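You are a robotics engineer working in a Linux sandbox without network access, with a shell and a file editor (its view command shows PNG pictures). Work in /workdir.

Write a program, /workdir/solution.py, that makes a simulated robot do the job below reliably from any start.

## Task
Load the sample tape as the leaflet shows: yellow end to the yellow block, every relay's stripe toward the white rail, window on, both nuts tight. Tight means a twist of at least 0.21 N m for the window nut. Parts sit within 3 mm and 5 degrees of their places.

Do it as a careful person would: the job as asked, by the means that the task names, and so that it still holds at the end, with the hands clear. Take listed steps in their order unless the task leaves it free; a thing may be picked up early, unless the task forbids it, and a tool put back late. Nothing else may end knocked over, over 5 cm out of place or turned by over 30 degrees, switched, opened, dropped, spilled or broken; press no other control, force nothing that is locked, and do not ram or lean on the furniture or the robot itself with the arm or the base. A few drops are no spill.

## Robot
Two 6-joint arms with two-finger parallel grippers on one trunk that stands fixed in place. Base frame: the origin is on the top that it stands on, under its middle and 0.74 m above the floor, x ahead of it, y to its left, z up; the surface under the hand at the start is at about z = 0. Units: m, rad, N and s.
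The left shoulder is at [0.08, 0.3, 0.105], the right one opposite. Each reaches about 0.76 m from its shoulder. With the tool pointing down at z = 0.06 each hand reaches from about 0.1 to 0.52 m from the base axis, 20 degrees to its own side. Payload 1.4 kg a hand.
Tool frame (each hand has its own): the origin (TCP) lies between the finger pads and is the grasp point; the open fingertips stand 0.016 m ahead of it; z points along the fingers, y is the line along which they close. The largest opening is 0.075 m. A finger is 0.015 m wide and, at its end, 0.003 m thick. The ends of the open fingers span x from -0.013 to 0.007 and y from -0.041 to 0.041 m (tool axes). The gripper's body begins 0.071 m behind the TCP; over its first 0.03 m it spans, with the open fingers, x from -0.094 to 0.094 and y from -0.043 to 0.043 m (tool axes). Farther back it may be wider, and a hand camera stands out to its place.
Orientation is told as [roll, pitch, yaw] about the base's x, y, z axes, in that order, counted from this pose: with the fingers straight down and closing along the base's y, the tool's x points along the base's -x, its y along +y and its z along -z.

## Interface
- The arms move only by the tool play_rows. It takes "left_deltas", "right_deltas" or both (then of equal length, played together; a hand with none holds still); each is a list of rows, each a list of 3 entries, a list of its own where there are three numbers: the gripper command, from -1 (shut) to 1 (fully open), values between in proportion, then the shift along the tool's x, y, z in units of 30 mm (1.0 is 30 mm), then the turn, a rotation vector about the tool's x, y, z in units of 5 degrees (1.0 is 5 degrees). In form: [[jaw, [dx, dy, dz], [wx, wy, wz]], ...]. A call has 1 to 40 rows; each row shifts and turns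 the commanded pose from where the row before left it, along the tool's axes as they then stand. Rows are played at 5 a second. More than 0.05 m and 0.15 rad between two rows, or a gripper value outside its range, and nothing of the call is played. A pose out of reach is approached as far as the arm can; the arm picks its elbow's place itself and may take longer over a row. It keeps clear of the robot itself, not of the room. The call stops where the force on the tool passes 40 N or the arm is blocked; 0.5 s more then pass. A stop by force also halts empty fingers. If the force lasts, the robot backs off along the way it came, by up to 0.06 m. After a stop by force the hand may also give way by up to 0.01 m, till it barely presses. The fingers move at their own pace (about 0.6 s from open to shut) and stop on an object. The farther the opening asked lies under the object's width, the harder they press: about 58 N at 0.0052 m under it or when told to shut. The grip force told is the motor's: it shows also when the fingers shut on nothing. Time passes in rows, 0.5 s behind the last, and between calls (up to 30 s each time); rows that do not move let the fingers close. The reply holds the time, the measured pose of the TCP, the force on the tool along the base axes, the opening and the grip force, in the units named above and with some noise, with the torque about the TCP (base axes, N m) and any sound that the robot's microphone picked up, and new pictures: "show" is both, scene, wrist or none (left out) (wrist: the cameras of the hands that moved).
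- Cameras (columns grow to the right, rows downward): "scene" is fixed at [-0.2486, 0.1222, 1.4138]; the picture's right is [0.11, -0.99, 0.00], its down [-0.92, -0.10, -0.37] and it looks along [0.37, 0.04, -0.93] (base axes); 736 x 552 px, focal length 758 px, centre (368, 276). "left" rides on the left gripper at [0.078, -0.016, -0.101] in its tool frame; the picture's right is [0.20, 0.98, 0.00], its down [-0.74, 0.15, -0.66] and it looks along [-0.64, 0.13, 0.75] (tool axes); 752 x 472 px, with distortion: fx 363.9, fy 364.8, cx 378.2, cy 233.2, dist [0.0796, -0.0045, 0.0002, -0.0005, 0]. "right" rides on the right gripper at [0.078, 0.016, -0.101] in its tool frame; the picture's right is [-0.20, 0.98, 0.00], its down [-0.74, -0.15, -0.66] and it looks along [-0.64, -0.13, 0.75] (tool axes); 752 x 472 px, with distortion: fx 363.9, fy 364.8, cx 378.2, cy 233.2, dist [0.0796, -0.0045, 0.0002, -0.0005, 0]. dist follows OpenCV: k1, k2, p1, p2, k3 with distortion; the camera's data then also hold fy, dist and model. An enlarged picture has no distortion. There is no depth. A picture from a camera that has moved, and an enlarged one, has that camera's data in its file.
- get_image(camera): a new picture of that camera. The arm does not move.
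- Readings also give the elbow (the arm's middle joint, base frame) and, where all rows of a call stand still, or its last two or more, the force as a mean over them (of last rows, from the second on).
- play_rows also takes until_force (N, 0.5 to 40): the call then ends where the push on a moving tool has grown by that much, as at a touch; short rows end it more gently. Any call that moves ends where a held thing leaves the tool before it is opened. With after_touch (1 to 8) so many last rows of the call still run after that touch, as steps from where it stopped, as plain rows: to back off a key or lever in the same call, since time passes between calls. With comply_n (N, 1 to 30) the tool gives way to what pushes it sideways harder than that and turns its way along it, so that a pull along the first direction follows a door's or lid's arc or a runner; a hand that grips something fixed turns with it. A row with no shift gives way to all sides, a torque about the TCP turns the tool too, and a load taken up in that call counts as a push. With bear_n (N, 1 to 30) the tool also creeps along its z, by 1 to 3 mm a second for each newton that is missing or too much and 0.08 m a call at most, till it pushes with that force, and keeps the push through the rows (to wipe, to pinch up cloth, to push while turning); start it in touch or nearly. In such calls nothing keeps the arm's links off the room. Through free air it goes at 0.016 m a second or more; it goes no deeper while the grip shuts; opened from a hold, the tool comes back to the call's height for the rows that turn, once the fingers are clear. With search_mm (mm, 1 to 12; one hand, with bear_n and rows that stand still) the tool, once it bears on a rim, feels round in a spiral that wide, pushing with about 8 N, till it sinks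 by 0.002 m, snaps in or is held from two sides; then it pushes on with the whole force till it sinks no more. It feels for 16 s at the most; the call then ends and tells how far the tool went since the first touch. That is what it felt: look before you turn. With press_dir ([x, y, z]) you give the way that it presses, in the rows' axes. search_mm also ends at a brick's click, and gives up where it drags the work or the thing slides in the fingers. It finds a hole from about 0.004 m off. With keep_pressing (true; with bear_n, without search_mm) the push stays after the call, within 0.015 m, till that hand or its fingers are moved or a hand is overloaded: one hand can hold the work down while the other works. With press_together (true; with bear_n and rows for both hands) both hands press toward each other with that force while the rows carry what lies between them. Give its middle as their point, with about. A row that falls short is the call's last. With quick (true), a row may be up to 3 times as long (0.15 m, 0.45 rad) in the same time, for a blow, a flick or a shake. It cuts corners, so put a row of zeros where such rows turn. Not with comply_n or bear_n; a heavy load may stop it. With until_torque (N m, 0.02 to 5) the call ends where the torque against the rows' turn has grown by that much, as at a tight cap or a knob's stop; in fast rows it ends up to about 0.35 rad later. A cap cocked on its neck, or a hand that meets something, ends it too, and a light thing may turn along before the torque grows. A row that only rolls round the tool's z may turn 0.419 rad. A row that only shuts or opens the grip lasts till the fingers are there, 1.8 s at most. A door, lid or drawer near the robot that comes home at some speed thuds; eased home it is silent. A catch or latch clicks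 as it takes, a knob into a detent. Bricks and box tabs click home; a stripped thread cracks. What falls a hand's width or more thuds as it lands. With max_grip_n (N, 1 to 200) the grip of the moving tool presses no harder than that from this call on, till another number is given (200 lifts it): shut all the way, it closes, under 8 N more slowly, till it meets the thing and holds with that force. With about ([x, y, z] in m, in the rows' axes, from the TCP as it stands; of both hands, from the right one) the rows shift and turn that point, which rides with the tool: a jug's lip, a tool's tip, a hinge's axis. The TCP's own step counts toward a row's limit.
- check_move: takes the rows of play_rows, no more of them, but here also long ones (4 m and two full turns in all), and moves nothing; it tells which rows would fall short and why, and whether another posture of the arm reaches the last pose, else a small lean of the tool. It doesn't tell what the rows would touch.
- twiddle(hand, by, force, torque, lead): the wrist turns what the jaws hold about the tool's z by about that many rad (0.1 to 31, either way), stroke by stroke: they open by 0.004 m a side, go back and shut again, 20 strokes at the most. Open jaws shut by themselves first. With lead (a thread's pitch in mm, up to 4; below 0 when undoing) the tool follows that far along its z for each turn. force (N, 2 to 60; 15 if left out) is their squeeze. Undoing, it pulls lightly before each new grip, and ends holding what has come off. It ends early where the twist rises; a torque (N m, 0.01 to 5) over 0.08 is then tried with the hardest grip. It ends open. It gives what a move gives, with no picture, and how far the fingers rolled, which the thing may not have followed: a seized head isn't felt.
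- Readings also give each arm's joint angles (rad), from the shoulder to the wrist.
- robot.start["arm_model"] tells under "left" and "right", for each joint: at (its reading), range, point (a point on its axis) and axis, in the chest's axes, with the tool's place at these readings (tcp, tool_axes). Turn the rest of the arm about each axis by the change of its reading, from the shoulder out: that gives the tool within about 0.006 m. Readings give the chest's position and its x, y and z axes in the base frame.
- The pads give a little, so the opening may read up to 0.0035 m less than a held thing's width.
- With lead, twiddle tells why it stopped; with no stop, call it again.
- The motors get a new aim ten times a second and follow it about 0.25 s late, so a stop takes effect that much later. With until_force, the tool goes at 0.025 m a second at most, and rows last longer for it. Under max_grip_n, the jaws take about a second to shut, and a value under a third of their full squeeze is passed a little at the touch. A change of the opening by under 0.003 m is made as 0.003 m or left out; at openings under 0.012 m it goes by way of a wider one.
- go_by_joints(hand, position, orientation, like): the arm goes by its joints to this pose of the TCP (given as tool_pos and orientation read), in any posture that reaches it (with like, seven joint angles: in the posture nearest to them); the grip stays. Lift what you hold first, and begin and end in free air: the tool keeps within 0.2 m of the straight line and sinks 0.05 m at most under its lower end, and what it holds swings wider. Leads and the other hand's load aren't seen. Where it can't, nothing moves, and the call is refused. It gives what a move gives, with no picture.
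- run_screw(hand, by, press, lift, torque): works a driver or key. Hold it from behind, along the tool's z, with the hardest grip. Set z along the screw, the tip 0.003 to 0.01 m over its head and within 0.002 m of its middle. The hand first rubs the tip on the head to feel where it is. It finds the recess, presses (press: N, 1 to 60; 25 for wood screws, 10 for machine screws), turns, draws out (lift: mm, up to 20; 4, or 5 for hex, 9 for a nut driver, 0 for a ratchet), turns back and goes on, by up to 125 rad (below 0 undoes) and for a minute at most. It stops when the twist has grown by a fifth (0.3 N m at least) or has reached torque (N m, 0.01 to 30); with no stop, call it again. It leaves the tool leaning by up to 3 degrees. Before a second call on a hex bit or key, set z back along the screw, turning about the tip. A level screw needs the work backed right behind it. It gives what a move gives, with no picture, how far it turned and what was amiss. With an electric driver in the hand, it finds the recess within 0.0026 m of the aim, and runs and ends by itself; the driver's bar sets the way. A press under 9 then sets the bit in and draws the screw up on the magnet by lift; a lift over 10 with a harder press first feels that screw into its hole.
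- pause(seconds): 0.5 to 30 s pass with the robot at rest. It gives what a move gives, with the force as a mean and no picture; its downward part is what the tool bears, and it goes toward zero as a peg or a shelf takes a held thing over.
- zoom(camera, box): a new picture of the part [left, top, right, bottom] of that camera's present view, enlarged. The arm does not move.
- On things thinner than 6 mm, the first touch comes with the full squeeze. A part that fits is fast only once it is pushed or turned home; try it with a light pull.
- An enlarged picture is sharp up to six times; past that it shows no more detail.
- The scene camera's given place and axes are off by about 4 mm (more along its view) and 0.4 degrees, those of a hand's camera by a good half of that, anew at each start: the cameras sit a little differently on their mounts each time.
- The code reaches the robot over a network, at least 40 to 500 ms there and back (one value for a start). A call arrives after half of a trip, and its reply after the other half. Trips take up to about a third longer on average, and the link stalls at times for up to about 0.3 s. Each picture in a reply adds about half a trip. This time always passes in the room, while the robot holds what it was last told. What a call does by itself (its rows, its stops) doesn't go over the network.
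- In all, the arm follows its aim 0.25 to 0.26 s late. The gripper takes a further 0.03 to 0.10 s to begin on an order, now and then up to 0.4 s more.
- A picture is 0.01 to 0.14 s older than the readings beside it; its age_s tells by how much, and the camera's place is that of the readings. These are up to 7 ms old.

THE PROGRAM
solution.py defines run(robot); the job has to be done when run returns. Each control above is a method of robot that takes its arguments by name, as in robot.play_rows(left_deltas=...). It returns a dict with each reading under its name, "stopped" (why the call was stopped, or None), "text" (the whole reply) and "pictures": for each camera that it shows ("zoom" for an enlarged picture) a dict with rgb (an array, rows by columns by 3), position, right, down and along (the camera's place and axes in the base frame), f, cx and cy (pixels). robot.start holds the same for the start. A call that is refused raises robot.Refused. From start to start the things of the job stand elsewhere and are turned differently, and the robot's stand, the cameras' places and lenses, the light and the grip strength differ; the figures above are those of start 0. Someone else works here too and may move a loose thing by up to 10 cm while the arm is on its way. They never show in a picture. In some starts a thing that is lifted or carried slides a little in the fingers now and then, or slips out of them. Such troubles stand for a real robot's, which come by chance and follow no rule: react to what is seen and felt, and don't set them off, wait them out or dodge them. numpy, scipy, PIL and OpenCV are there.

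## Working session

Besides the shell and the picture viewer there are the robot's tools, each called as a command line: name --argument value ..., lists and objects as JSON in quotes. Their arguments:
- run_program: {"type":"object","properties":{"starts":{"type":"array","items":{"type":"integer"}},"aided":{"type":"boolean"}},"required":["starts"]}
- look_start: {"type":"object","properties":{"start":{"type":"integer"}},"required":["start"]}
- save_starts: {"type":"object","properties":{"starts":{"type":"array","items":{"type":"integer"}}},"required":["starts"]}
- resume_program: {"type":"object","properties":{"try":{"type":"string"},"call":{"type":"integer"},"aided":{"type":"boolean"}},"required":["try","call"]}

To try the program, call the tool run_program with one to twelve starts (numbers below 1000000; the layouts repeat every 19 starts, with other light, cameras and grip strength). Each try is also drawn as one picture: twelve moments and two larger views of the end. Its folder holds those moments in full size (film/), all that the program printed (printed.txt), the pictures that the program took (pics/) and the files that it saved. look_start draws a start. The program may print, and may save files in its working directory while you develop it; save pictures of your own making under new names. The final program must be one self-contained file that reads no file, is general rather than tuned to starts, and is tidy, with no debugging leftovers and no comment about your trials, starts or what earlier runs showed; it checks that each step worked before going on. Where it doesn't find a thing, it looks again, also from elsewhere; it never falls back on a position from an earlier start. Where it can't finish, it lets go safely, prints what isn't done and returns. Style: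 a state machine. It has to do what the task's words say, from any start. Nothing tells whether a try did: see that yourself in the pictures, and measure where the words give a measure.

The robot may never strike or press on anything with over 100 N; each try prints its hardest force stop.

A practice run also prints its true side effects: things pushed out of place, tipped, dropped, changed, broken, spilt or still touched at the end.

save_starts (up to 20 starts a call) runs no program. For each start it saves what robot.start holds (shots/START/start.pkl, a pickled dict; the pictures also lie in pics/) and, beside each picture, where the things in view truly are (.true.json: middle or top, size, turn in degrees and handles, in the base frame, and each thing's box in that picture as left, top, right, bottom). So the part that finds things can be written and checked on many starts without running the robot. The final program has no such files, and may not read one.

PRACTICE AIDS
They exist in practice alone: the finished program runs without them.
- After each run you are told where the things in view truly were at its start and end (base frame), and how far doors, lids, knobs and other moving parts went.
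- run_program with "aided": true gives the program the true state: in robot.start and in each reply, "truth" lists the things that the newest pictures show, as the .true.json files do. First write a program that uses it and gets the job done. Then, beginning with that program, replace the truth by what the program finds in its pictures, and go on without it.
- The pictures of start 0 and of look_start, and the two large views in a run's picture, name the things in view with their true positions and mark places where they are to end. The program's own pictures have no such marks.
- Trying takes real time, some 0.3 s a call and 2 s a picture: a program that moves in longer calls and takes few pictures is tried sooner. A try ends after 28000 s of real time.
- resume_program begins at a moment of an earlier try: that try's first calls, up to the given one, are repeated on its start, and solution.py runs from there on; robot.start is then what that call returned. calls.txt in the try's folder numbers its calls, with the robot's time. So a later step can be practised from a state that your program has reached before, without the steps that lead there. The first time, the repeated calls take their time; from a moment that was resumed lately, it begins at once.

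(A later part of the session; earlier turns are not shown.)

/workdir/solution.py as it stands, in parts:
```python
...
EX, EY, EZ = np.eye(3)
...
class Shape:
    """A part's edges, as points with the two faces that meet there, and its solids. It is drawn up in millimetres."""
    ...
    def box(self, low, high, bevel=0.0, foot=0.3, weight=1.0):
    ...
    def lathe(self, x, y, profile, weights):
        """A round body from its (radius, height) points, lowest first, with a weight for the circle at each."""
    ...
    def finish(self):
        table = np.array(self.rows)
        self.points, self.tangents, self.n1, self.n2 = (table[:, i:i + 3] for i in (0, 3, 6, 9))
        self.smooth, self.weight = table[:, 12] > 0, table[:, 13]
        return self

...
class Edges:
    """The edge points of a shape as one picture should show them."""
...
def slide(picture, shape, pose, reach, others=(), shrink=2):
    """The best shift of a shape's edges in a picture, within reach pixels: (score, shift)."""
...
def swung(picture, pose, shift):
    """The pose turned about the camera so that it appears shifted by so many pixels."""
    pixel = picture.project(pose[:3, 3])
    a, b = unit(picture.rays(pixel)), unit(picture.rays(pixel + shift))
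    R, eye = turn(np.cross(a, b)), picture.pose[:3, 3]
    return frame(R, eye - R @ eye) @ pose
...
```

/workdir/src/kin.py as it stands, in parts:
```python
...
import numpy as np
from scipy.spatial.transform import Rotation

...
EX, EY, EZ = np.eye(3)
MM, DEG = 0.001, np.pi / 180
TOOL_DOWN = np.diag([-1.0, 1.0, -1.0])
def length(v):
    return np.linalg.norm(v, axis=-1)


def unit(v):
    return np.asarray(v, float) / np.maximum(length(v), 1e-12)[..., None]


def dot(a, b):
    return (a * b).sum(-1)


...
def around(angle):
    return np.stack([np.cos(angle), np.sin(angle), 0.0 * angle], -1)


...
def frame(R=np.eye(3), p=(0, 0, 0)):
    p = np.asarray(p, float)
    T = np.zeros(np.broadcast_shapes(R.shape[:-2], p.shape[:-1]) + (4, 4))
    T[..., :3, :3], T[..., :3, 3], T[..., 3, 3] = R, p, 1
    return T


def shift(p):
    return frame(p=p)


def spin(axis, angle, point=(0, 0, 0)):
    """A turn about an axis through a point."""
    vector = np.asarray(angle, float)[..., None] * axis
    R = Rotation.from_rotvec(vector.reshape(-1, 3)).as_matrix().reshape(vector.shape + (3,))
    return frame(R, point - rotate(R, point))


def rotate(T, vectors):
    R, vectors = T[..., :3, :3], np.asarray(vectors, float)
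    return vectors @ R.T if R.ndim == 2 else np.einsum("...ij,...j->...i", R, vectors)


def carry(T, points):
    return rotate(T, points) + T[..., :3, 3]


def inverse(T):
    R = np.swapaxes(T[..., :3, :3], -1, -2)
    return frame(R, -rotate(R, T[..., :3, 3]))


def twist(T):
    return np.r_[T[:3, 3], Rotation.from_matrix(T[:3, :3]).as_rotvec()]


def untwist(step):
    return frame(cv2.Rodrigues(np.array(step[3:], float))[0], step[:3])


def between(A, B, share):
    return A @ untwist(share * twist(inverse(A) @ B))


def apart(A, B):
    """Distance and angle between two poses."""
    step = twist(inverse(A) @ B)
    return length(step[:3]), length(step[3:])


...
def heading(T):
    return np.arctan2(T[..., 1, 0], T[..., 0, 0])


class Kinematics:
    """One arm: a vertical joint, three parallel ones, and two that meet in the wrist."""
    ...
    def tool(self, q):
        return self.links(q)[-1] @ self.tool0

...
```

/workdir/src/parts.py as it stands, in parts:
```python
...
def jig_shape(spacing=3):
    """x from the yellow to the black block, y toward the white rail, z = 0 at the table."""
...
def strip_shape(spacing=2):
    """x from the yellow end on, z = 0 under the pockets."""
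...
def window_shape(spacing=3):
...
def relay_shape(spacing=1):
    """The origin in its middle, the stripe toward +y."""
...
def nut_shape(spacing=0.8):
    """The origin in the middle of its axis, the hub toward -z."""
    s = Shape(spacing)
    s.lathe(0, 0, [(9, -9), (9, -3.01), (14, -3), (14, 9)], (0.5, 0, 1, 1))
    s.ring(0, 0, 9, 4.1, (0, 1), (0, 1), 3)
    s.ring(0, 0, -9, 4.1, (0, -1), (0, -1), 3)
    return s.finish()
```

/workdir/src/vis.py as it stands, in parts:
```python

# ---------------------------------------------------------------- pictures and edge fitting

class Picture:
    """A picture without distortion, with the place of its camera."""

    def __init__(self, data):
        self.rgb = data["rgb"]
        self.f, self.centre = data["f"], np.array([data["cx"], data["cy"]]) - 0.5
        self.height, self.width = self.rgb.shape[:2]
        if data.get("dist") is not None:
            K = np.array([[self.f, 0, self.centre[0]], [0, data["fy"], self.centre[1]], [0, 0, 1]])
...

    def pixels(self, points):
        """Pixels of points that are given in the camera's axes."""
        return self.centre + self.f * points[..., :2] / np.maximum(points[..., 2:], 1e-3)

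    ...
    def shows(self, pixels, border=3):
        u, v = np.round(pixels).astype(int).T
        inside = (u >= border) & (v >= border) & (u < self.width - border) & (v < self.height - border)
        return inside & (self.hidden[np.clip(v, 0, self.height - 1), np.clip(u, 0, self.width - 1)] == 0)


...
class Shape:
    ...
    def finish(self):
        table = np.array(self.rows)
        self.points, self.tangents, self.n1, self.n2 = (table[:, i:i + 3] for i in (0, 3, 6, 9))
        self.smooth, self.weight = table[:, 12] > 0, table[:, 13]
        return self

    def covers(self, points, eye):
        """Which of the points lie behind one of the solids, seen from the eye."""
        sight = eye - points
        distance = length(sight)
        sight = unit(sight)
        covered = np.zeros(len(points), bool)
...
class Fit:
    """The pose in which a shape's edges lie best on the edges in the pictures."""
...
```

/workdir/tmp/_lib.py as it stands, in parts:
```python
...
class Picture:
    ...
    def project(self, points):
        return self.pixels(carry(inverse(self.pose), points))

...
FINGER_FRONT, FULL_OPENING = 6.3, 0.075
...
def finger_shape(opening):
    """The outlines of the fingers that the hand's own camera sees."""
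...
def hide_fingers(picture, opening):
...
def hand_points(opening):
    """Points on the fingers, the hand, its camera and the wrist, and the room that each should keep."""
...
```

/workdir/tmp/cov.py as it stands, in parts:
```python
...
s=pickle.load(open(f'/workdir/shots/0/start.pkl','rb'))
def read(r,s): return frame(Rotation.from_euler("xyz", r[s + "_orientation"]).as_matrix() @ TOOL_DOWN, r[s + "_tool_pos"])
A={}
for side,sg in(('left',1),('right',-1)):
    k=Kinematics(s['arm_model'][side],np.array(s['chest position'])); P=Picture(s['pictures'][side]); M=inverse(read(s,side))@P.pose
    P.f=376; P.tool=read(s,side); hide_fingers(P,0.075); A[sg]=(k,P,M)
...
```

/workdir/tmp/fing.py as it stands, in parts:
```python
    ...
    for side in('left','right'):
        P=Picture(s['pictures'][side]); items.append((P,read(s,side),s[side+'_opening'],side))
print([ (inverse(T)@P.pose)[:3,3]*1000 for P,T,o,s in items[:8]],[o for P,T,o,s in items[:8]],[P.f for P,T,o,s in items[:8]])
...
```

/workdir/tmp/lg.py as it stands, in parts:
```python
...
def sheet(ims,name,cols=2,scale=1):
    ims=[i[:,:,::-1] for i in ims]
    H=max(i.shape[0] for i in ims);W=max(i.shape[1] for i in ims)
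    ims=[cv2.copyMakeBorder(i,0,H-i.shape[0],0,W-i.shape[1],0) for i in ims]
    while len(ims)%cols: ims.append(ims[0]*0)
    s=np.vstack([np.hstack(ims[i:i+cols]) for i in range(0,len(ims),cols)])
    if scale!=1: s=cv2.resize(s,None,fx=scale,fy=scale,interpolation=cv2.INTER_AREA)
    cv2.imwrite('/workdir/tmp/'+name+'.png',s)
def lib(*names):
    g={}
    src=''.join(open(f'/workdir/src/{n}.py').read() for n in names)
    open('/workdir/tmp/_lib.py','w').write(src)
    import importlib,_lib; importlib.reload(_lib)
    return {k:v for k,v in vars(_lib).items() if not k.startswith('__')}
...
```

View /workdir/tmp/a.png

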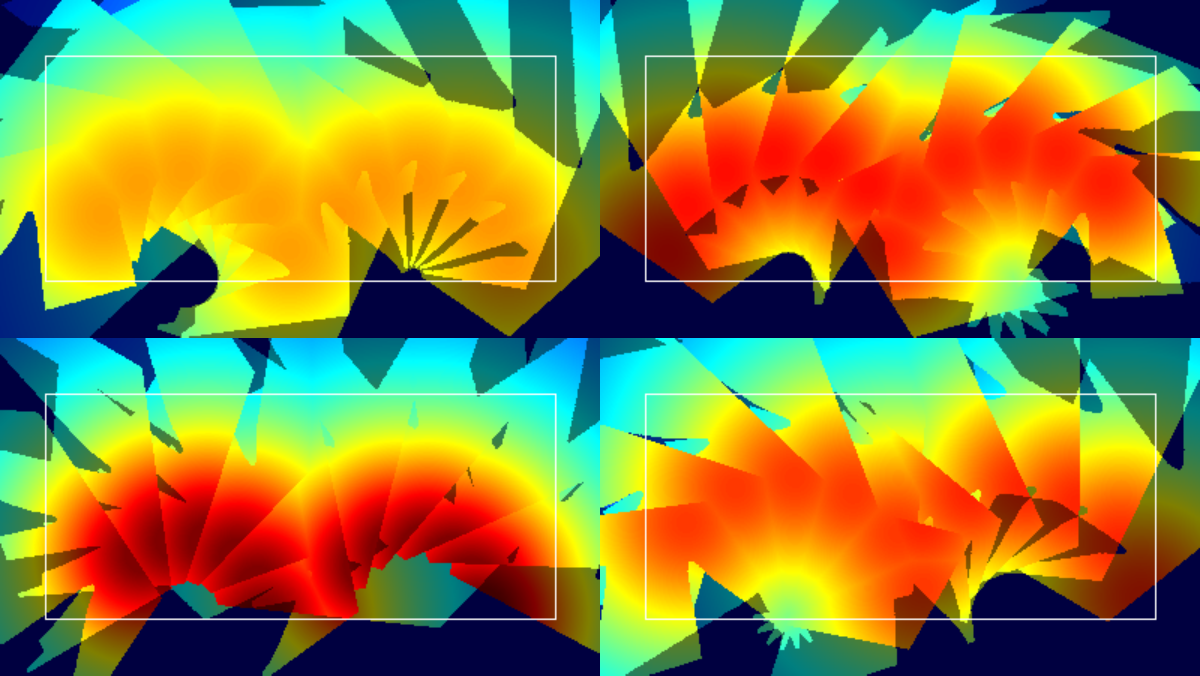

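```bash
cd /workdir && python - <<'E'
s=open('/workdir/src/vis.py').read()
a=s.index('class Picture:'); b=s.index('    def pixels(')
s=s[:a]+'''def camera_pose(data):
    axes = np.column_stack([data["right"], data["down"], data["along"]])
    return frame(Rotation.from_matrix(axes).as_matrix(), data["position"])


class Picture:
    """A picture without distortion, with the place of its camera."""

    def __init__(self, data):
        self.rgb, self.pose = data["rgb"], camera_pose(data)
        self.f, self.centre = data["f"], np.array([data["cx"], data["cy"]]) - 0.5
        self.height, self.width = self.rgb.shape[:2]
        self.hidden = np.zeros((self.height, self.width), np.uint8)
        self.tone = cv2.GaussianBlur(np.log(self.rgb.astype(np.float32) + 40), (0, 0), 0.7)

'''+s[b:]
s=s.replace("u, v = np.round(pixels).astype(int).T","u, v = np.moveaxis(np.round(pixels).astype(int), -1, 0)")
s=s.replace('''        self.smooth, self.weight = table[:, 12] > 0, table[:, 13]
        return self
''','''        self.smooth, self.weight = table[:, 12] > 0, table[:, 13]
        self.low, self.high = self.points.min(0), self.points.max(0)
        return self

    def gap(self, points):
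        """About how far each point is from the solids; below zero inside one."""
        return np.min([(points @ normals.T - offsets).max(-1) for normals, offsets in self.solids], 0)
''')
open('/workdir/src/vis.py','w').write(s)
E
cat > src/arm.py <<'E'


# ---------------------------------------------------------------- the arms

class Trouble(Exception):
    """A step did not go as it should."""


class Thing:
    def __init__(self, kind, pose):
        self.kind, self.shape, self.pose = kind, kind.shape, pose

    @property
    def place(self):
        return self.pose[:3, 3]


class Room:
    """What is known to stand on the table."""

    def __init__(self):
        self.things = [Thing(BODY, np.eye(4))]

    def gap(self, points, without=()):
        """How far each point is from the table and the things on it, up to 5 cm."""
        gap = np.minimum(points[..., 2], 0.05)
        for thing in self.things:
            if thing not in without:
                local = carry(inverse(thing.pose), points)
                near = ((local > thing.shape.low - 0.05) & (local < thing.shape.high + 0.05)).all(-1)
                gap[near] = np.minimum(gap[near], thing.shape.gap(local[near]))
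        return gap


# An arm's errors: offsets of its six joints, their give under load, the shift of its foot, and a twist of its tool.
GIVE = DEG * np.array([0, 0.15, 0.1, 0.35, 0.35, 0.35])
ERROR_SPREAD = np.r_[DEG * np.array([1, 1.2, 1.2, 2, 2, 3, 0.001, 0.1, 0.1, 0.3, 0.5, 0.5]), [2 * MM] * 3, [MM] * 3, [0.2 * DEG] * 3]
LINK_MASS = (0, 1.0, 0.9, 0.4, 0.35, 0.7)
PARKED = DEG * np.array([-80, -16, 91, 80, 60, 60])


class Arm:
    """One arm. `read` is the tool's pose as the motors tell it, `pose` where the tool is reckoned to be in truth."""

    def __init__(self, robot, side, room):
        self.robot, self.side, self.room = robot, side, room
        self.kin = Kinematics(robot.start["arm_model"][side], np.array(robot.start["chest position"]))
        self.errors, self.lead = np.zeros(len(ERROR_SPREAD)), np.zeros(6)
        self.take(robot.start)
        self.lens = robot.start["pictures"][side]
        self.mount = self.stated_mount = inverse(self.read) @ camera_pose(self.lens)
        self.aim, self.adrift, self.jaw = self.read, True, FULL_OPENING
        self.held, self.in_hand = None, None

    def take(self, reply):
        side = self.side
        self.read = frame(Rotation.from_euler("xyz", reply[side + "_orientation"]).as_matrix() @ TOOL_DOWN, reply[side + "_tool_pos"])
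        self.q, self.opening, self.reply = self.kin.joints(self.read), reply[side + "_opening"], reply

    def bend(self, q, errors):
        """By how much the joints truly stand off their readings."""
        kin = self.kin
        links = kin.links(q)
        centres = [*((kin.points[k] + kin.points[k + 1]) / 2 for k in range(3)), (kin.points[3] + kin.wrist0) / 2,
                   kin.wrist0, kin.wrist0 + 0.07 * kin.tool0[:3, 2]]
        mass, moment, load = 0, 0, np.zeros(q.shape)
        for k in range(5, 0, -1):
            mass, moment = mass + LINK_MASS[k], moment + LINK_MASS[k] * carry(links[k], centres[k])
            load[..., k] = dot(rotate(links[k], kin.axes[k]), np.cross(moment - mass * carry(links[k], kin.points[k]), -9.81 * EZ))
        return errors[:6] + (GIVE + errors[6:12]) * load

    def true_pose(self, q, errors=None):
        errors = self.errors if errors is None else errors
        return shift(errors[12:15]) @ self.kin.tool(q + self.bend(q, errors)) @ untwist(errors[15:])

    def joints(self, pose):
        """The readings at which the tool truly has this pose."""
        q = self.kin.joints(shift(-self.errors[12:15]) @ pose @ inverse(untwist(self.errors[15:])))
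        return q - self.bend(q - self.errors[:6], self.errors)

    @property
    def pose(self):
        return self.true_pose(self.q)

    def strain(self, pose):
        """0 for a pose in easy reach, growing toward the ends of the joints' ranges, and infinite beyond."""
        q = self.joints(pose)
        margin = np.minimum(self.kin.margin(q), (q[..., 2] - 12 * DEG) / 2)
        return np.where((margin > 4 * DEG) & (np.abs(q[..., 0]) < 125 * DEG), np.exp(-margin / (7 * DEG)), np.inf)

    def play(self, aims, **options):
        """Commands the tool through these poses, in the motors' terms, one row each."""
        for first in range(0, len(aims), 40):
            rows = []
            for aim in aims[first:first + 40]:
                step, self.aim = twist(inverse(self.aim) @ aim), aim
                rows.append([float(np.clip(2 * self.jaw / FULL_OPENING - 1, -1, 1)), (step[:3] / 0.03).tolist(), (step[3:] / (5 * DEG)).tolist()])
            self.take(self.robot.play_rows(**{self.side + "_deltas": rows}, **options))
            if self.reply["stopped"] or "short by" in self.reply["text"]:
                self.aim, self.adrift, self.lead = self.read, True, np.zeros(6)
                raise Trouble("the %s arm stopped: %s" % (self.side, self.reply["stopped"] or "out of reach"))

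    def steps(self, q0, q1, stride=0.04, angle=0.13):
        """Joint angles from q0 to q1, near enough to each other for rows."""
        T = self.kin.tool(np.linspace(q0, q1, 9))
        moves = inverse(T[:-1]) @ T[1:]
        count = 8 * max(length(moves[:, :3, 3]).max() / stride, Rotation.from_matrix(moves[:, :3, :3]).magnitude().max() / angle)
        return np.linspace(q0, q1, int(count) + 2)[1:]

    def outline(self):
        """Points of the hand and of what it holds, in the tool's axes, and the room that each should keep."""
        points, room = hand_points(max(self.jaw, self.opening))
        if self.held:
            extra = carry(self.in_hand, self.held.kind.hull)
            points, room = np.vstack([points, extra]), np.r_[room, np.zeros(len(extra))]
        return points, room

    def travel(self, goal):
        """Goes to a pose, or to joint angles, by the shortest of several routes that keeps clear of things."""
        if self.adrift:
            self.take(self.robot.go_by_joints(hand=self.side, position=self.aim[:3, 3].tolist(),
                                              orientation=Rotation.from_matrix(self.aim[:3, :3] @ TOOL_DOWN).as_euler("xyz").tolist()))
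            self.adrift = False
        start, end = self.kin.joints(self.aim), goal if goal.ndim == 1 else self.joints(goal)
        points, _ = self.outline()

        def raised(q, height):
            T = self.true_pose(q)
            return np.clip(self.joints(shift(max(height - T[2, 3], 0) * EZ) @ T), self.kin.low + 5 * DEG, self.kin.high - 5 * DEG)

        def tucked(q):
            return np.r_[np.clip(q[0], -90 * DEG, 50 * DEG), DEG * np.array([-5, 95, 80, 90]), q[5]]

        def cost(path):
            T = self.true_pose(path)
            where = carry(T[:, None], points)
            gap = np.minimum(self.room.gap(where, [self.held]), where[..., 2] - 0.03)
            wanted = np.minimum(0.03, np.minimum(*(gap[k].min() + 0.3 * length(where - where[k]).max(1) for k in (0, -1))))
            return len(path) + 4000 * np.maximum(wanted - gap.min(1), 0).max()

        routes = [[]] + [[raised(start, h), raised(end, h)] for h in (0.11, 0.15)]
        routes.append([raised(start, 0.13), tucked(start), tucked(end), raised(end, 0.13)])
        routes = [list(zip([start] + via, via + [end])) for via in routes]
        route = min(routes, key=lambda legs: cost(np.vstack([start] + [self.steps(a, b, 0.02, 0.1) for a, b in legs])))
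        self.lead = np.zeros(6)
        self.play(self.kin.tool(np.vstack([self.steps(a, b) for a, b in route] + [end])))

    def aim_for(self, pose):
        aim = self.kin.tool(self.joints(pose))
        return frame(untwist(self.lead)[:3, :3] @ aim[..., :3, :3], aim[..., :3, 3] + self.lead[:3])

    def glide(self, goal, stride=0.012, **options):
        """Goes straight to a pose nearby."""
        start, end = self.aim, self.aim_for(goal)
        distance, angle = apart(start, end)
        count = int(max(distance / stride, angle / 0.08)) + 1
        self.play([between(start, end, (k + 1) / count) for k in range(count)], **options)

    def miss(self, goal):
        """The shift and the turn, in the base's axes, from where the tool is to a pose."""
        pose = self.pose
        return np.r_[goal[:3, 3] - pose[:3, 3], twist(goal @ inverse(pose))[3:]]

    def settle(self, goal, side=MM, height=MM, angle=DEG, tries=5):
        """Goes to a pose nearby and leads the command until the soft joints have truly got there."""
        self.glide(goal)
        for left in range(tries, -1, -1):
            miss = self.miss(goal)
            off = np.repeat([length(miss[:2]) > side, abs(miss[2]) > height, length(miss[3:]) > angle], (2, 1, 3))
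            if not off.any() or not left:
                return not off.any()
            self.lead = np.clip(self.lead + 0.85 * off * miss, *np.outer((-1, 1), [9 * MM] * 3 + [1.5 * DEG] * 3))
            self.glide(goal)

    def fingers(self, opening, **options):
        self.jaw = opening
        self.play([self.aim], **options)

    def look(self, point=None, span=None):
        """A picture from the hand's camera: its whole view, or a span of so many metres about a point."""
        height, width = self.lens["rgb"].shape[:2]
        size = np.array([width, height], float)
        corner = np.zeros(2)
        if point is not None:
            x, y, z = carry(inverse(self.pose @ self.mount), point)
            z = max(z, 0.05)
            part = size * np.clip(span * self.lens["f"] / z / height, 1 / 6, 1)
            middle = np.array([self.lens["cx"], self.lens["cy"]]) + self.lens["f"] * np.array([x, y]) / z
            corner, size = np.clip(middle - part / 2, 0, size - part), part
        reply = self.robot.zoom(camera=self.side, box=[int(v) for v in (*corner, *(corner + size))])
        picture = Picture(reply["pictures"]["zoom"])
        picture.arm, picture.opening = self, self.opening
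        picture.q = self.kin.joints(picture.pose @ inverse(self.stated_mount))
        self.register(picture)
        return picture

    def register(self, picture):
        """Gives a picture of this arm its camera's true place and marks what the hand hides in it."""
        picture.tool = self.true_pose(picture.q)
        picture.pose = picture.tool @ self.mount
        picture.hidden[:] = 0
        hide_fingers(picture, picture.opening)

    def find_mount(self, pictures):
        """Finds how the camera sits on the hand from the fingers in its pictures."""
        for picture in pictures:
            picture.pose = self.mount
            picture.hidden[:] = 0
        fit = Fit(pictures, finger_shape(pictures[0].opening), np.eye(4), (16, 12, 8, 6, 4, 3, 2), [3 * MM] * 3 + [0.25 * DEG] * 3)
        if fit.score > 0.4:
            self.mount = inverse(fit.pose) @ self.mount
        for picture in pictures:
            self.register(picture)
        return fit

    def viewpoints(self, point, distances):
        """Tool poses in reach from which the camera has a point in clear view, their joint angles, and how flat each view is."""
        yaw, way, tilt, distance = (a.ravel() for a in np.meshgrid(
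            np.arange(0, 360, 20) * DEG, np.arange(0, 360, 45) * DEG, np.array([0, 14, 28, 42]) * DEG, distances))
        R = (spin(around(way), tilt) @ spin(EZ, yaw))[:, :3, :3] @ TOOL_DOWN
        T = frame(R, point - rotate(R, carry(self.mount, distance[:, None] * unit([0, -0.3, 1]))))
        T = T[((tilt > 0) | (way == 0)) & (self.strain(T) < 0.5)]
        points, room = self.outline()
        eye = carry(T, self.mount[:3, 3])
        sight = point + np.linspace(0.4, 1, 7)[:, None] * (eye - point)[:, None]
        where = carry(T[:, None], points)
        clear = ((self.room.gap(where, [self.held]) - room).min(1) > 0.018) & (where[..., 2].min(1) > 0.055)
        clear &= self.room.gap(sight, [self.held]).min(1) > 0.01
        return T[clear], self.joints(T[clear]), np.arccos(unit(eye - point)[clear, 2])


def calibrate(arms, sightings, jig):
    """Finds the arms' errors and the jig's pose from sightings of it: (picture, fit, its pose in the camera's axes)."""
    count = len(ERROR_SPREAD)
    play = np.diag(np.square([MM] * 3 + [0.2 * DEG] * 3))
    whiten = np.array([np.linalg.inv(np.linalg.cholesky(np.linalg.inv(fit.information) + play)) for _, fit, _ in sightings])
    owner = np.array([arms.index(picture.arm) for picture, _, _ in sightings])
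    q, seen = np.array([picture.q for picture, _, _ in sightings]), np.array([pose for _, _, pose in sightings])

    def jig_pose(x):
        return shift([x[-3], x[-2], 0]) @ spin(EZ, x[-1])

    def misfit(x):
        off = np.zeros((len(q), 4, 4))
        for k, arm in enumerate(arms):
            mine = owner == k
            if mine.any():
                off[mine] = inverse(jig_pose(x)) @ arm.true_pose(q[mine], ERROR_SPREAD * x[k * count:(k + 1) * count]) @ arm.mount @ seen[mine]
        off = np.einsum("nij,nj->ni", whiten, np.hstack([off[:, :3, 3], Rotation.from_matrix(off[:, :3, :3]).as_rotvec()]))
        return np.r_[(off / (1 + dot(off, off)[:, None] / 40) ** 0.25).ravel(), x[:-3]]

    x = least_squares(misfit, np.r_[np.concatenate([arm.errors / ERROR_SPREAD for arm in arms]), jig.place[:2], heading(jig.pose)], x_scale="jac").x
    for k, arm in enumerate(arms):
        arm.errors = ERROR_SPREAD * x[k * count:(k + 1) * count]
    jig.pose = jig_pose(x)
    return misfit(x)[:6 * len(q)].reshape(-1, 6)
E
sed -i 's/^from scipy.spatial/from scipy.optimize import least_squares\nfrom scipy.spatial/' src/kin.py
python - <<'E'
import json
for i in (0,3):
    for t in json.load(open(f'/workdir/shots/{i}/pics/000_scene.true.json'))[:20] if isinstance(json.load(open(f'/workdir/shots/{i}/pics/000_scene.true.json')),list) else [json.load(open(f'/workdir/shots/{i}/pics/000_scene.true.json'))]:
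        print(str(t)[:1500])
    break
import sys; sys.path.insert(0,'/workdir/tmp')
from lg import *
log=load(9); print(log[0][2]['truth'])
E
```

```text
{'time_s': 0.0, 'things': [{'name': 'tape jig', 'centre': [0.289, 0.244, 0.029], 'size': [0.276, 0.09, 0.059], 'yaw': -88.0, 'tilt': 0, 'foot_top_z': [0.0, 0.059], 'box': [268, 257, 410, 311]}, {'name': 'carrier strip', 'centre': [0.194, 0.507, 0.017], 'size': [0.212, 0.044, 0.021], 'yaw': -171.0, 'tilt': 4, 'foot_top_z': [-0.001, 0.034], 'box': [187, 260, 211, 366]}, {'name': 'relay', 'centre': [0.452, 0.246, 0.009], 'size': [0.016, 0.024, 0.018], 'yaw': 6.0, 'tilt': 0, 'foot_top_z': [0.0, 0.018], 'box': [343, 206, 355, 216]}, {'name': 'relay', 'centre': [0.462, 0.1, 0.009], 'size': [0.016, 0.024, 0.018], 'yaw': 103.0, 'tilt': 0, 'foot_top_z': [0.0, 0.018], 'box': [415, 206, 424, 220]}, {'name': 'relay', 'centre': [0.409, -0.258, 0.009], 'size': [0.016, 0.024, 0.018], 'yaw': -9.0, 'tilt': 0, 'foot_top_z': [0.0, 0.018], 'box': [586, 248, 600, 260]}, {'name': 'relay', 'centre': [0.297, -0.176, 0.017], 'size': [0.016, 0.024, 0.018], 'yaw': -4.0, 'tilt': 0, 'foot_top_z': [0.008, 0.026], 'box': [545, 294, 559, 306]}, {'name': 'relay', 'centre': [0.224, 0.07, 0.014], 'size': [0.016, 0.024, 0.018], 'yaw': -2.0, 'tilt': 32, 'foot_top_z': [0.0, 0.028], 'box': [416, 317, 432, 328]}, {'name': 'relay', 'centre': [0.363, -0.042, 0.017], 'size': [0.016, 0.024, 0.018], 'yaw': -94.0, 'tilt': 0, 'foot_top_z': [0.008, 0.026], 'box': [480, 255, 491, 270]}, {'name': 'relay', 'centre': [0.365, -0.108, 0.017], 'size': [0.016, 0.024, 0.018], 'yaw': -166.0, 'tilt': 0, 'foot_top_z': [0.008, 0.026], 
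[{'name': 'tape jig', 'centre': [0.319, 0.144, 0.029], 'size': [0.276, 0.09, 0.059], 'yaw': -91.0, 'tilt': 0, 'foot_top_z': [0.0, 0.059]}, {'name': 'carrier strip', 'centre': [0.239, 0.466, 0.019], 'size': [0.212, 0.044, 0.021], 'yaw': -13.0, 'tilt': 0, 'foot_top_z': [0.008, 0.029]}, {'name': 'relay', 'centre': [0.199, 0.018, 0.009], 'size': [0.016, 0.024, 0.018], 'yaw': 146.0, 'tilt': 0, 'foot_top_z': [0.0, 0.018]}, {'name': 'relay', 'centre': [0.238, -0.133, 0.017], 'size': [0.016, 0.024, 0.018], 'yaw': -53.0, 'tilt': 0, 'foot_top_z': [0.008, 0.026]}, {'name': 'relay', 'centre': [0.412, -0.315, 0.017], 'size': [0.016, 0.024, 0.018], 'yaw': -164.0, 'tilt': 0, 'foot_top_z': [0.008, 0.026]}, {'name': 'relay', 'centre': [0.285, -0.279, 0.017], 'size': [0.016, 0.024, 0.018], 'yaw': -6.0, 'tilt': 0, 'foot_top_z': [0.008, 0.026]}, {'name': 'relay', 'centre': [0.421, 0.016, 0.009], 'size': [0.016, 0.024, 0.018], 'yaw': 169.0, 'tilt': 0, 'foot_top_z': [0.0, 0.018]}, {'name': 'relay', 'centre': [0.355, -0.147, 0.017], 'size': [0.016, 0.024, 0.018], 'yaw': -96.0, 'tilt': 0, 'foot_top_z': [0.008, 0.026]}, {'name': 'relay', 'centre': [0.355, -0.213, 0.017], 'size': [0.016, 0.024, 0.018], 'yaw': -168.0, 'tilt': 0, 'foot_top_z': [0.008, 0.026]}, {'name': 'relay', 'centre': [0.623, -0.185, 0.009], 'size': [0.016, 0.024, 0.018], 'yaw': 149.0, 'tilt': 0, 'foot_top_z': [0.0, 0.018]}, {'name': 'jig window', 'centre': [0.434, 0.331, 0.021], 'size': [0.272, 0.052, 0.025], 'yaw': -85.0, 'tilt': 0, 'foot_top_z': [0.008, 0.033]}, {'name': 'window nut', 'centre': [0.532, -0.169, 0.009], 'size': [0.029, 0.029, 0.018], 'yaw': -69.0, 'tilt': 0, 'foot_top_z': [0.0, 0.018]}, {'name': 'window nut', 'centre': [0.178, -0.149, 0.009], 'size': [0.029, 0.029, 0.018], 'yaw': -4.0, 'tilt': 0, 'foot_top_z':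 [0.0, 0.018]}, {'name': 'relay kit board', 'centre': [0.345, -0.18, 0.004], 'size': [0.28, 0.26, 0.008], 'yaw': -90.0, 'tilt': 0, 'foot_top_z': [0.0, 0.008]}, {'name': 'window kit board', 'centre': [0.346, 0.448, 0.004], 'size': [0.28, 0.26, 0.008], 'yaw': -90.0, 'tilt': 0, 'foot_top_z': [0.0, 0.008]}, {'name': 'leaflet', 'centre': [0.598, 0.165, 0.133], 'size': [0.42, 0.193, 0.265], 'yaw': -87.0, 'tilt': 0, 'foot_top_z': [0.0, 0.265]}]
```

```bash
cd /workdir/tmp && cat > leaf.py <<'E'
from lg import *
import json
globals().update(lib('kin','vis','parts'))
ims=[]
for i in (12,10,4,7):
    s=pickle.load(open(f'/workdir/shots/{i}/start.pkl','rb')); P=Picture(s['pictures']['scene'])
    t=[t for t in json.load(open(f'/workdir/shots/{i}/pics/000_scene.true.json'))['things'] if t['name']=='leaflet'][0]
    T=shift(t['centre'][:2]+[0])@spin(EZ,t['yaw']*DEG); im=P.rgb.copy()
    def poly(pts,c): cv2.polylines(im,[(P.project(pts)*16).astype(np.int32)],True,c,1,cv2.LINE_AA,4)
    poly(carry(T,[(-.21,-.0965,0.003),(.21,-.0965,0.003),(.21,.093,.265),(-.21,.093,.265)]),(255,0,255))
    for z in (0,.2):
        for c,r in(((0,0),.05),((.06,.3),.05),((.06,-.3),.05)): poly(np.array([c[0],c[1],z])+r*around(np.arange(20)*np.pi/10),(255,0,0))
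    ims.append(im)
sheet(ims,'a')
for i in range(19):
    for t in json.load(open(f'/workdir/shots/{i}/pics/000_scene.true.json'))['things']:
        if t['name']=='leaflet': print(i,t['centre'],t['size'],t['yaw'],end=' | ')
E
python leaf.py
```

```text
Traceback (most recent call last):
  File "/workdir/tmp/leaf.py", line 7, in <module>
    t=[t for t in json.load(open(f'/workdir/shots/{i}/pics/000_scene.true.json'))['things'] if t['name']=='leaflet'][0]
      ~~~~~~~~~~~~~~~~~~~~~~~~~~~~~~~~~~~~~~~~~~~~~~~~~~~~~~~~~~~~~~~~~~~~~~~~~~~~~~~~~~~~~~~~~~~~~~~~~~~~~~~~~~~~~~^^^
IndexError: list index out of range
```

View /workdir/tmp/a.png

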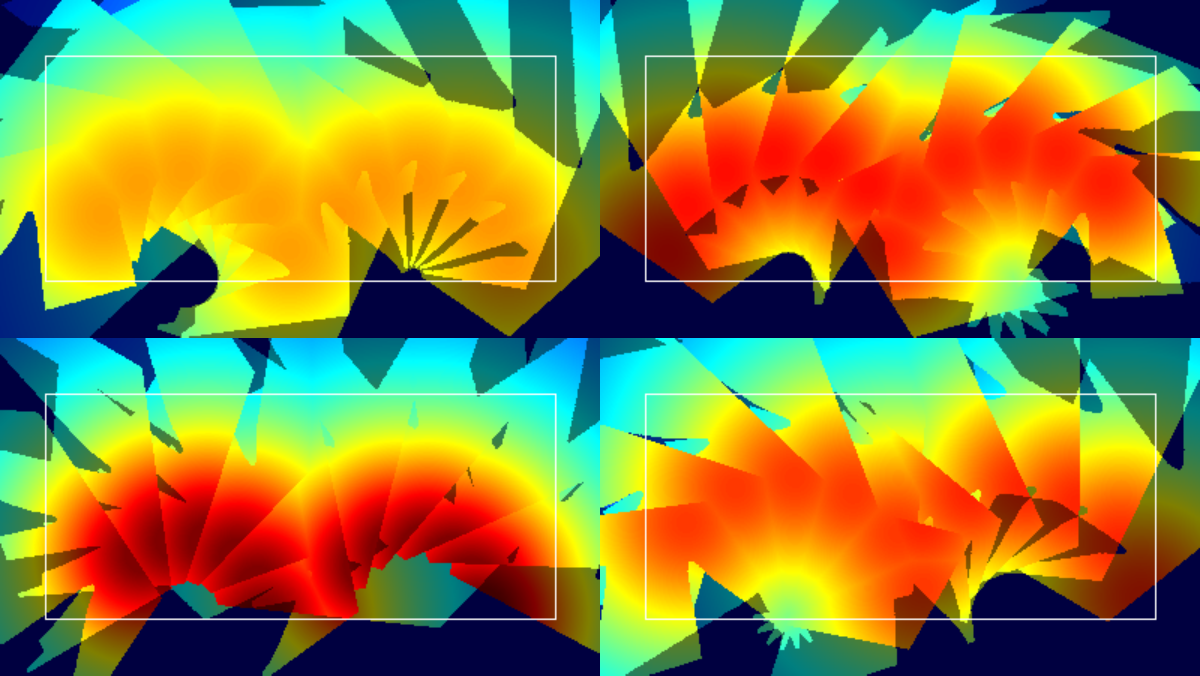

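```bash
cd /workdir/tmp && cat >> lg.py <<'E'
def truth(i):
    import json
    out=[]
    for c in ('scene','left','right'):
        for t in json.load(open(f'/workdir/shots/{i%19}/pics/000_{c}.true.json'))['things']:
            if not any(o['name']==t['name'] and o['centre']==t['centre'] for o in out): out.append(t)
    return out
E
cat > leaf.py <<'E'
from lg import *
import json
globals().update(lib('kin','vis','parts'))
ims=[]
for i in range(19):
    t=[t for t in truth(i) if t['name']=='leaflet']
    print(i,[(a['centre'],a['size'],a['yaw']) for a in t],len(truth(i)))
for i in (12,2,4,7):
    s=pickle.load(open(f'/workdir/shots/{i}/start.pkl','rb')); P=Picture(s['pictures']['scene'])
    im=P.rgb.copy()
    def poly(pts,c): cv2.polylines(im,[(P.project(pts)*16).astype(np.int32)],True,c,1,cv2.LINE_AA,4)
    for t in [t for t in truth(i) if t['name']=='leaflet']:
        T=shift(t['centre'][:2]+[0])@spin(EZ,t['yaw']*DEG)
        poly(carry(T,[(-.21,-.0965,0.003),(.21,-.0965,0.003),(.21,.093,.265),(-.21,.093,.265)]),(255,0,255))
    for z in (0,.2):
        for c,r in(((0,0),.05),((.06,.3),.05),((.06,-.3),.05)): poly(np.array([c[0],c[1],z])+r*around(np.arange(20)*np.pi/10),(255,0,0))
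    ims.append(im)
sheet(ims,'a')
E
python leaf.py
```

```text
0 [([0.607, 0.222, 0.133], [0.42, 0.193, 0.265], -91.0)] 16
1 [([0.615, 0.081, 0.133], [0.42, 0.193, 0.265], -90.0)] 15
2 [([0.596, 0.118, 0.133], [0.42, 0.193, 0.265], -90.0)] 16
3 [([0.605, 0.097, 0.133], [0.42, 0.193, 0.265], -90.0)] 16
4 [([0.601, 0.22, 0.133], [0.42, 0.193, 0.265], -94.0)] 16
5 [([0.604, 0.244, 0.133], [0.42, 0.193, 0.265], -90.0)] 16
6 [([0.615, 0.078, 0.133], [0.42, 0.193, 0.265], -90.0)] 16
7 [([0.59, 0.257, 0.133], [0.42, 0.193, 0.265], -93.0)] 16
8 [([0.6, 0.23, 0.133], [0.42, 0.193, 0.265], -90.0)] 16
9 [([0.55, 0.18, 0.133], [0.42, 0.193, 0.265], -90.0)] 16
10 [] 16
11 [([0.598, 0.235, 0.133], [0.42, 0.193, 0.265], -90.0)] 16
12 [([0.598, 0.165, 0.133], [0.42, 0.193, 0.265], -87.0)] 16
13 [([0.604, 0.261, 0.133], [0.42, 0.193, 0.265], -91.0)] 16
14 [([0.609, 0.169, 0.133], [0.42, 0.193, 0.265], -92.0)] 16
15 [] 16
16 [([0.601, 0.081, 0.133], [0.42, 0.193, 0.265], -91.0)] 16
17 [([0.611, 0.195, 0.133], [0.42, 0.193, 0.265], -89.0)] 16
18 [([0.601, 0.21, 0.133], [0.42, 0.193, 0.265], -93.0)] 16
```

View /workdir/tmp/a.png

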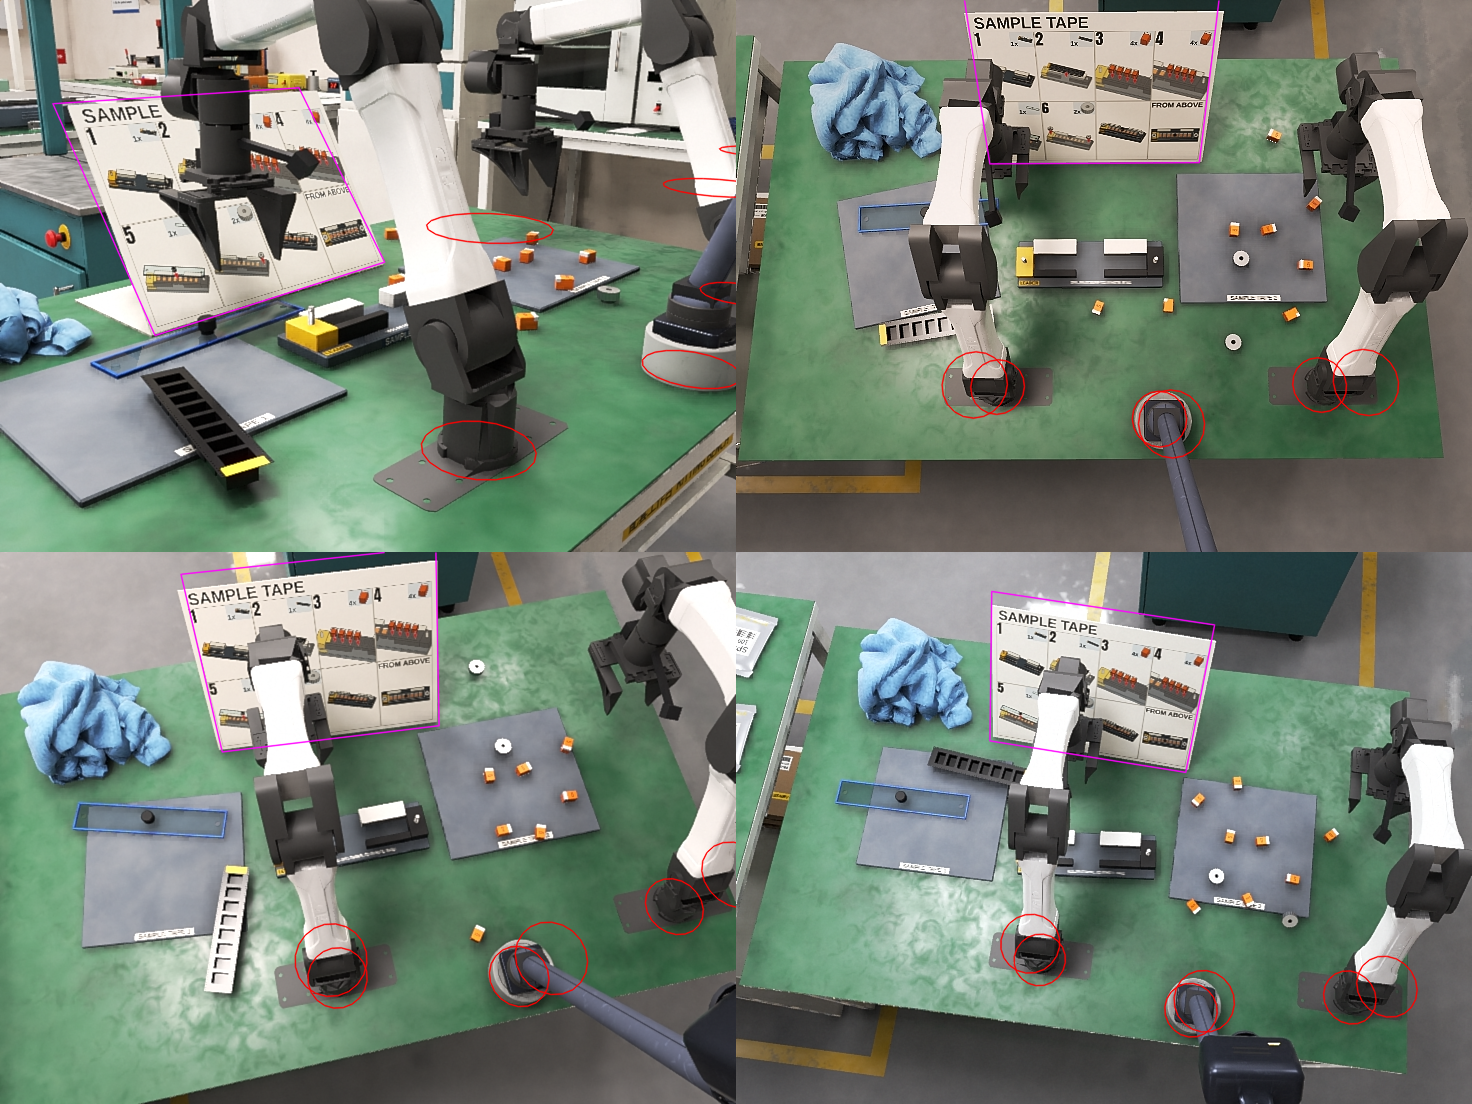

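```bash
cd /workdir && cat >> src/parts.py <<'E'


def leaflet_shape(spacing=6):
    """The origin in the middle of its foot; it leans back toward +y."""
    s = Shape(spacing)
    face = unit([0, -265, 134])
    s.outline([(-210, 0, 1), (210, 0, 1), (210, 134, 265), (-210, 134, 265)], face)
    s.solids.append((np.array([EX, -EX, EY, EZ, face]), MM * np.array([210, 210, 193, 265, 0])))
    return s.finish()


def body_shape():
    """The trunk and the feet of the arms."""
    s = Shape(50)
    s.lathe(0, 0, [(53, 0), (53, 55)], (1, 1))
    s.lathe(0, 0, [(28, 0), (28, 900)], (1, 1))
    for side in (-1, 1):
        s.lathe(60, 300 * side, [(50, 0), (50, 150)], (1, 1))
    return s.finish()


class Kind:
    def __init__(self, name, shape):
        self.name, self.shape = name, shape
        self.hull = shape.points[::max(1, len(shape.points) // 60)]


BODY, LEAFLET, JIG = Kind("robot", body_shape()), Kind("leaflet", leaflet_shape()), Kind("jig", jig_shape())
STRIP, RELAY, WINDOW, NUT = Kind("strip", strip_shape()), Kind("relay", relay_shape()), Kind("window", window_shape()), Kind("nut", nut_shape())
E
cat > src/devlog.py <<'E'


import pickle as _pickle, time as _time


class Logged:
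    """Development only: records every call and reply."""
    def __init__(self, robot):
        self._r = robot; self.start = robot.start; self.Refused = robot.Refused
        self._f = open("log.pkl", "wb"); self._n = 0; self.truth = robot.start.get("truth"); self.time = 0
        self._put("start", {}, robot.start)

    def _put(self, name, kw, r):
        r = dict(r)
        if r.get("pictures"):
            r["pictures"] = {c: dict(p, rgb=cv2.imencode(".png", p["rgb"])[1]) for c, p in r["pictures"].items()}
        _pickle.dump((name, kw, r), self._f); self._f.flush()

    def note(self, what, **kw):
        _pickle.dump(("note", dict(kw, what=what, call=self._n, time=self.time), {}), self._f); self._f.flush()

    def __getattr__(self, name):
        fn = getattr(self._r, name)
        def call(**kw):
            r = fn(**kw); self._n += 1
            self.truth = r.get("truth", self.truth); self.time = r.get("time", self.time)
            self._put(name, kw, r)
            return r
        return call
E
cat > src/exp6.py <<'E'

KINDS = {"tape jig": JIG, "carrier strip": STRIP, "relay": RELAY, "jig window": WINDOW, "window nut": NUT, "leaflet": LEAFLET}
def true_thing(t):
    k = KINDS[t["name"]]; c = np.array(t["centre"]); R = spin(EZ, t["yaw"] * DEG)
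    off = {JIG: (0, 0, -c[2]), STRIP: (0, 0, -.0105), WINDOW: (0, 0, -.0125), LEAFLET: (0, -.0965, -c[2])}.get(k, (0, 0, 0))
    return Thing(k, shift(c) @ R @ shift(off))

def start_fit(P, S, T0, yaws=(-4, -2, 0, 2, 4), reach=70):
    best = None
    for yaw in yaws:
        T = T0 @ spin(EZ, yaw * DEG)
        sc, sh = slide(P, S, T, reach)
        f = Fit([P], S, swung(P, T, sh), reaches=(14, 10, 8, 6, 5, 4, 3, 2))
        if best is None or f.score > best.score: best = f
    return best

def run(robot):
    robot = Logged(robot)
    np.set_printoptions(precision=2, suppress=True, linewidth=160)
    room = Room(); arms = [Arm(robot, s, room) for s in ("left", "right")]
    seen = []
    def gather():
        for t in robot.truth:
            if t["name"] in KINDS and not any(o["name"] == t["name"] and length(np.array(o["centre"]) - t["centre"]) < 0.01 for o in seen):
                seen.append(t); room.things.append(true_thing(t))
    gather()
    def look(arm, tag, *a, **kw):
        robot.note(tag, side=arm.side, opening=arm.opening, **kw); p = arm.look(*a); gather(); return p
    pics = []
    for arm in arms: arm.travel(PARKED)
    for arm in arms:
        mine = []
        for j1 in np.linspace(-81, 48, 6):
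            arm.travel(DEG * np.array([j1, -16, 91, 80, 60, 109])); mine.append(look(arm, "surveyA"))
        for j1 in np.linspace(62, -60, 6):
            arm.travel(DEG * np.array([j1, -3, 83, 82, 108, -102])); mine.append(look(arm, "surveyB"))
        arm.travel(PARKED)
        f = arm.find_mount(mine[:6]); robot.note("mount", side=arm.side, mount=arm.mount, score=f.score)
        pics += mine
    jig = [t for t in room.things if t.kind is JIG][0]; J0 = jig.pose.copy()
    sightings = []
    def sight(p):
        if len(Edges(p, jig.shape, jig.pose).index) > 350:
            f = start_fit(p, jig.shape, jig.pose)
            robot.note("jigfit", score=f.score, count=f.count)
            if f.score > 0.45: sightings.append((p, f, inverse(p.pose) @ f.pose))
    for p in pics[:6] + pics[12:18]: sight(p)
    calibrate(arms, sightings, jig)
    for arm in arms:
        T, q, flat = arm.viewpoints(jig.place + 0.03 * EZ, (0.22, 0.3, 0.4))
        used = [pics[0].q]
        for k in range(5):
            far = np.min([length((q - u) * [1, 1, 1, 1.5, 1.5, 0.6]) for u in used], 0) - 3 * np.maximum(flat - 50 * DEG, 0)
            i = np.argmax(far); used.append(q[i])
            arm.travel(q[i]); sight(look(arm, "cal"))
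            res = calibrate(arms, sightings, jig)
        arm.travel(PARKED)
    robot.note("calib", errors=[a.errors for a in arms], jig=jig.pose, J0=J0, res=res)
    print("jig", twist(inverse(J0) @ jig.pose) * 1000, "res", res.std(0))
    for arm in arms:
        todo = [t for t in room.things if t.kind in (RELAY, NUT, STRIP, WINDOW) and (t.place[1] > 0) == (arm.side == "left")]
        for t in sorted(todo, key=lambda t: t.place[1]):
            big = t.kind in (STRIP, WINDOW)
            T, q, flat = arm.viewpoints(t.place, (0.26, 0.33) if big else (0.19, 0.23, 0.28))
            if not len(T): print("no view", t.kind.name, t.place); continue
            d = length(carry(T, arm.mount[:3, 3]) - t.place)
            i = np.argmin(np.abs(flat - 30 * DEG) * 2 + 0.4 * np.abs(q - arm.q).max(1) + 4 * d)
            try: arm.travel(q[i])
            except Trouble as e: print(e); continue
            look(arm, "inspect", t.place, 0.3 if big else 0.07, kind=t.kind.name, pose=t.pose, truth=seen[room.things.index(t) - 1])
        arm.travel(PARKED)
    robot.note("things", seen=seen)
E
cat src/{kin,vis,parts,hand,arm,devlog,exp6}.py > solution.py
cat > tmp/fake.py <<'E'
"""Crude stand-in for the robot (no physics, black pictures) to catch crashes."""
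from lg import *
class Fake:
    Refused=type('Refused',(Exception,),{})
    def __init__(s,G,i):
        s.G=G; s.start=pickle.load(open(f'/workdir/shots/{i}/start.pkl','rb')); s.start['truth']=truth(i); s.n=0; s.rows=0
        from scipy.spatial.transform import Rotation as R; s.R=R
        s.T={a:G['frame'](R.from_euler('xyz',s.start[a+'_orientation']).as_matrix()@G['TOOL_DOWN'],s.start[a+'_tool_pos']) for a in('left','right')}
        s.M={a:G['inverse'](s.T[a])@G['camera_pose'](s.start['pictures'][a]) for a in s.T}; s.o={a:.075 for a in s.T}
    def reply(s):
        r=dict(stopped=None,text='',time=s.rows*.2+s.n*.7); s.n+=1
        for a,T in s.T.items(): r[a+'_tool_pos']=T[:3,3].tolist(); r[a+'_orientation']=s.R.from_matrix(T[:3,:3]@s.G['TOOL_DOWN']).as_euler('xyz').tolist(); r[a+'_opening']=s.o[a]
        return r
    def play_rows(s,**kw):
        for a in s.T:
            for j,d,w in kw.get(a+'_deltas',[]):
                d=np.array(d)*.03; w=np.radians(w)*5; assert np.linalg.norm(d)<=.05 and np.linalg.norm(w)<=.15,(d,w)
                s.T[a]=s.T[a]@s.G['untwist'](np.r_[d,w]); s.o[a]=(j+1)*.0375; s.rows+=1
        return s.reply()
    def go_by_joints(s,**kw): return s.reply()
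    def zoom(s,camera,box):
        C=s.T[camera]@s.M[camera]; k=752/(box[2]-box[0])
        return dict(pictures=dict(zoom=dict(rgb=np.zeros((472,752,3),np.uint8),position=C[:3,3],right=C[:3,0],down=C[:3,1],along=C[:3,2],f=370*k,cx=(378-box[0])*k,cy=(233-box[1])*k)))
E
cd tmp && cat > t2.py <<'E'
from fake import *
import time
G=lib('kin','vis','parts','hand','arm','devlog','exp6'); import _lib
_lib.calibrate=lambda *a: np.zeros((2,6))
for i in (0,12):
    t=time.time(); f=Fake(G,i); G['run'](f); print(f.n,f.rows,time.time()-t)
E
python t2.py
```

```text
jig [0. 0. 0. 0. 0. 0.] res [0. 0. 0. 0. 0. 0.]
59 739 7.108332633972168
jig [0. 0. 0. 0. 0. 0.] res [0. 0. 0. 0. 0. 0.]
59 780 7.61663031578064
```

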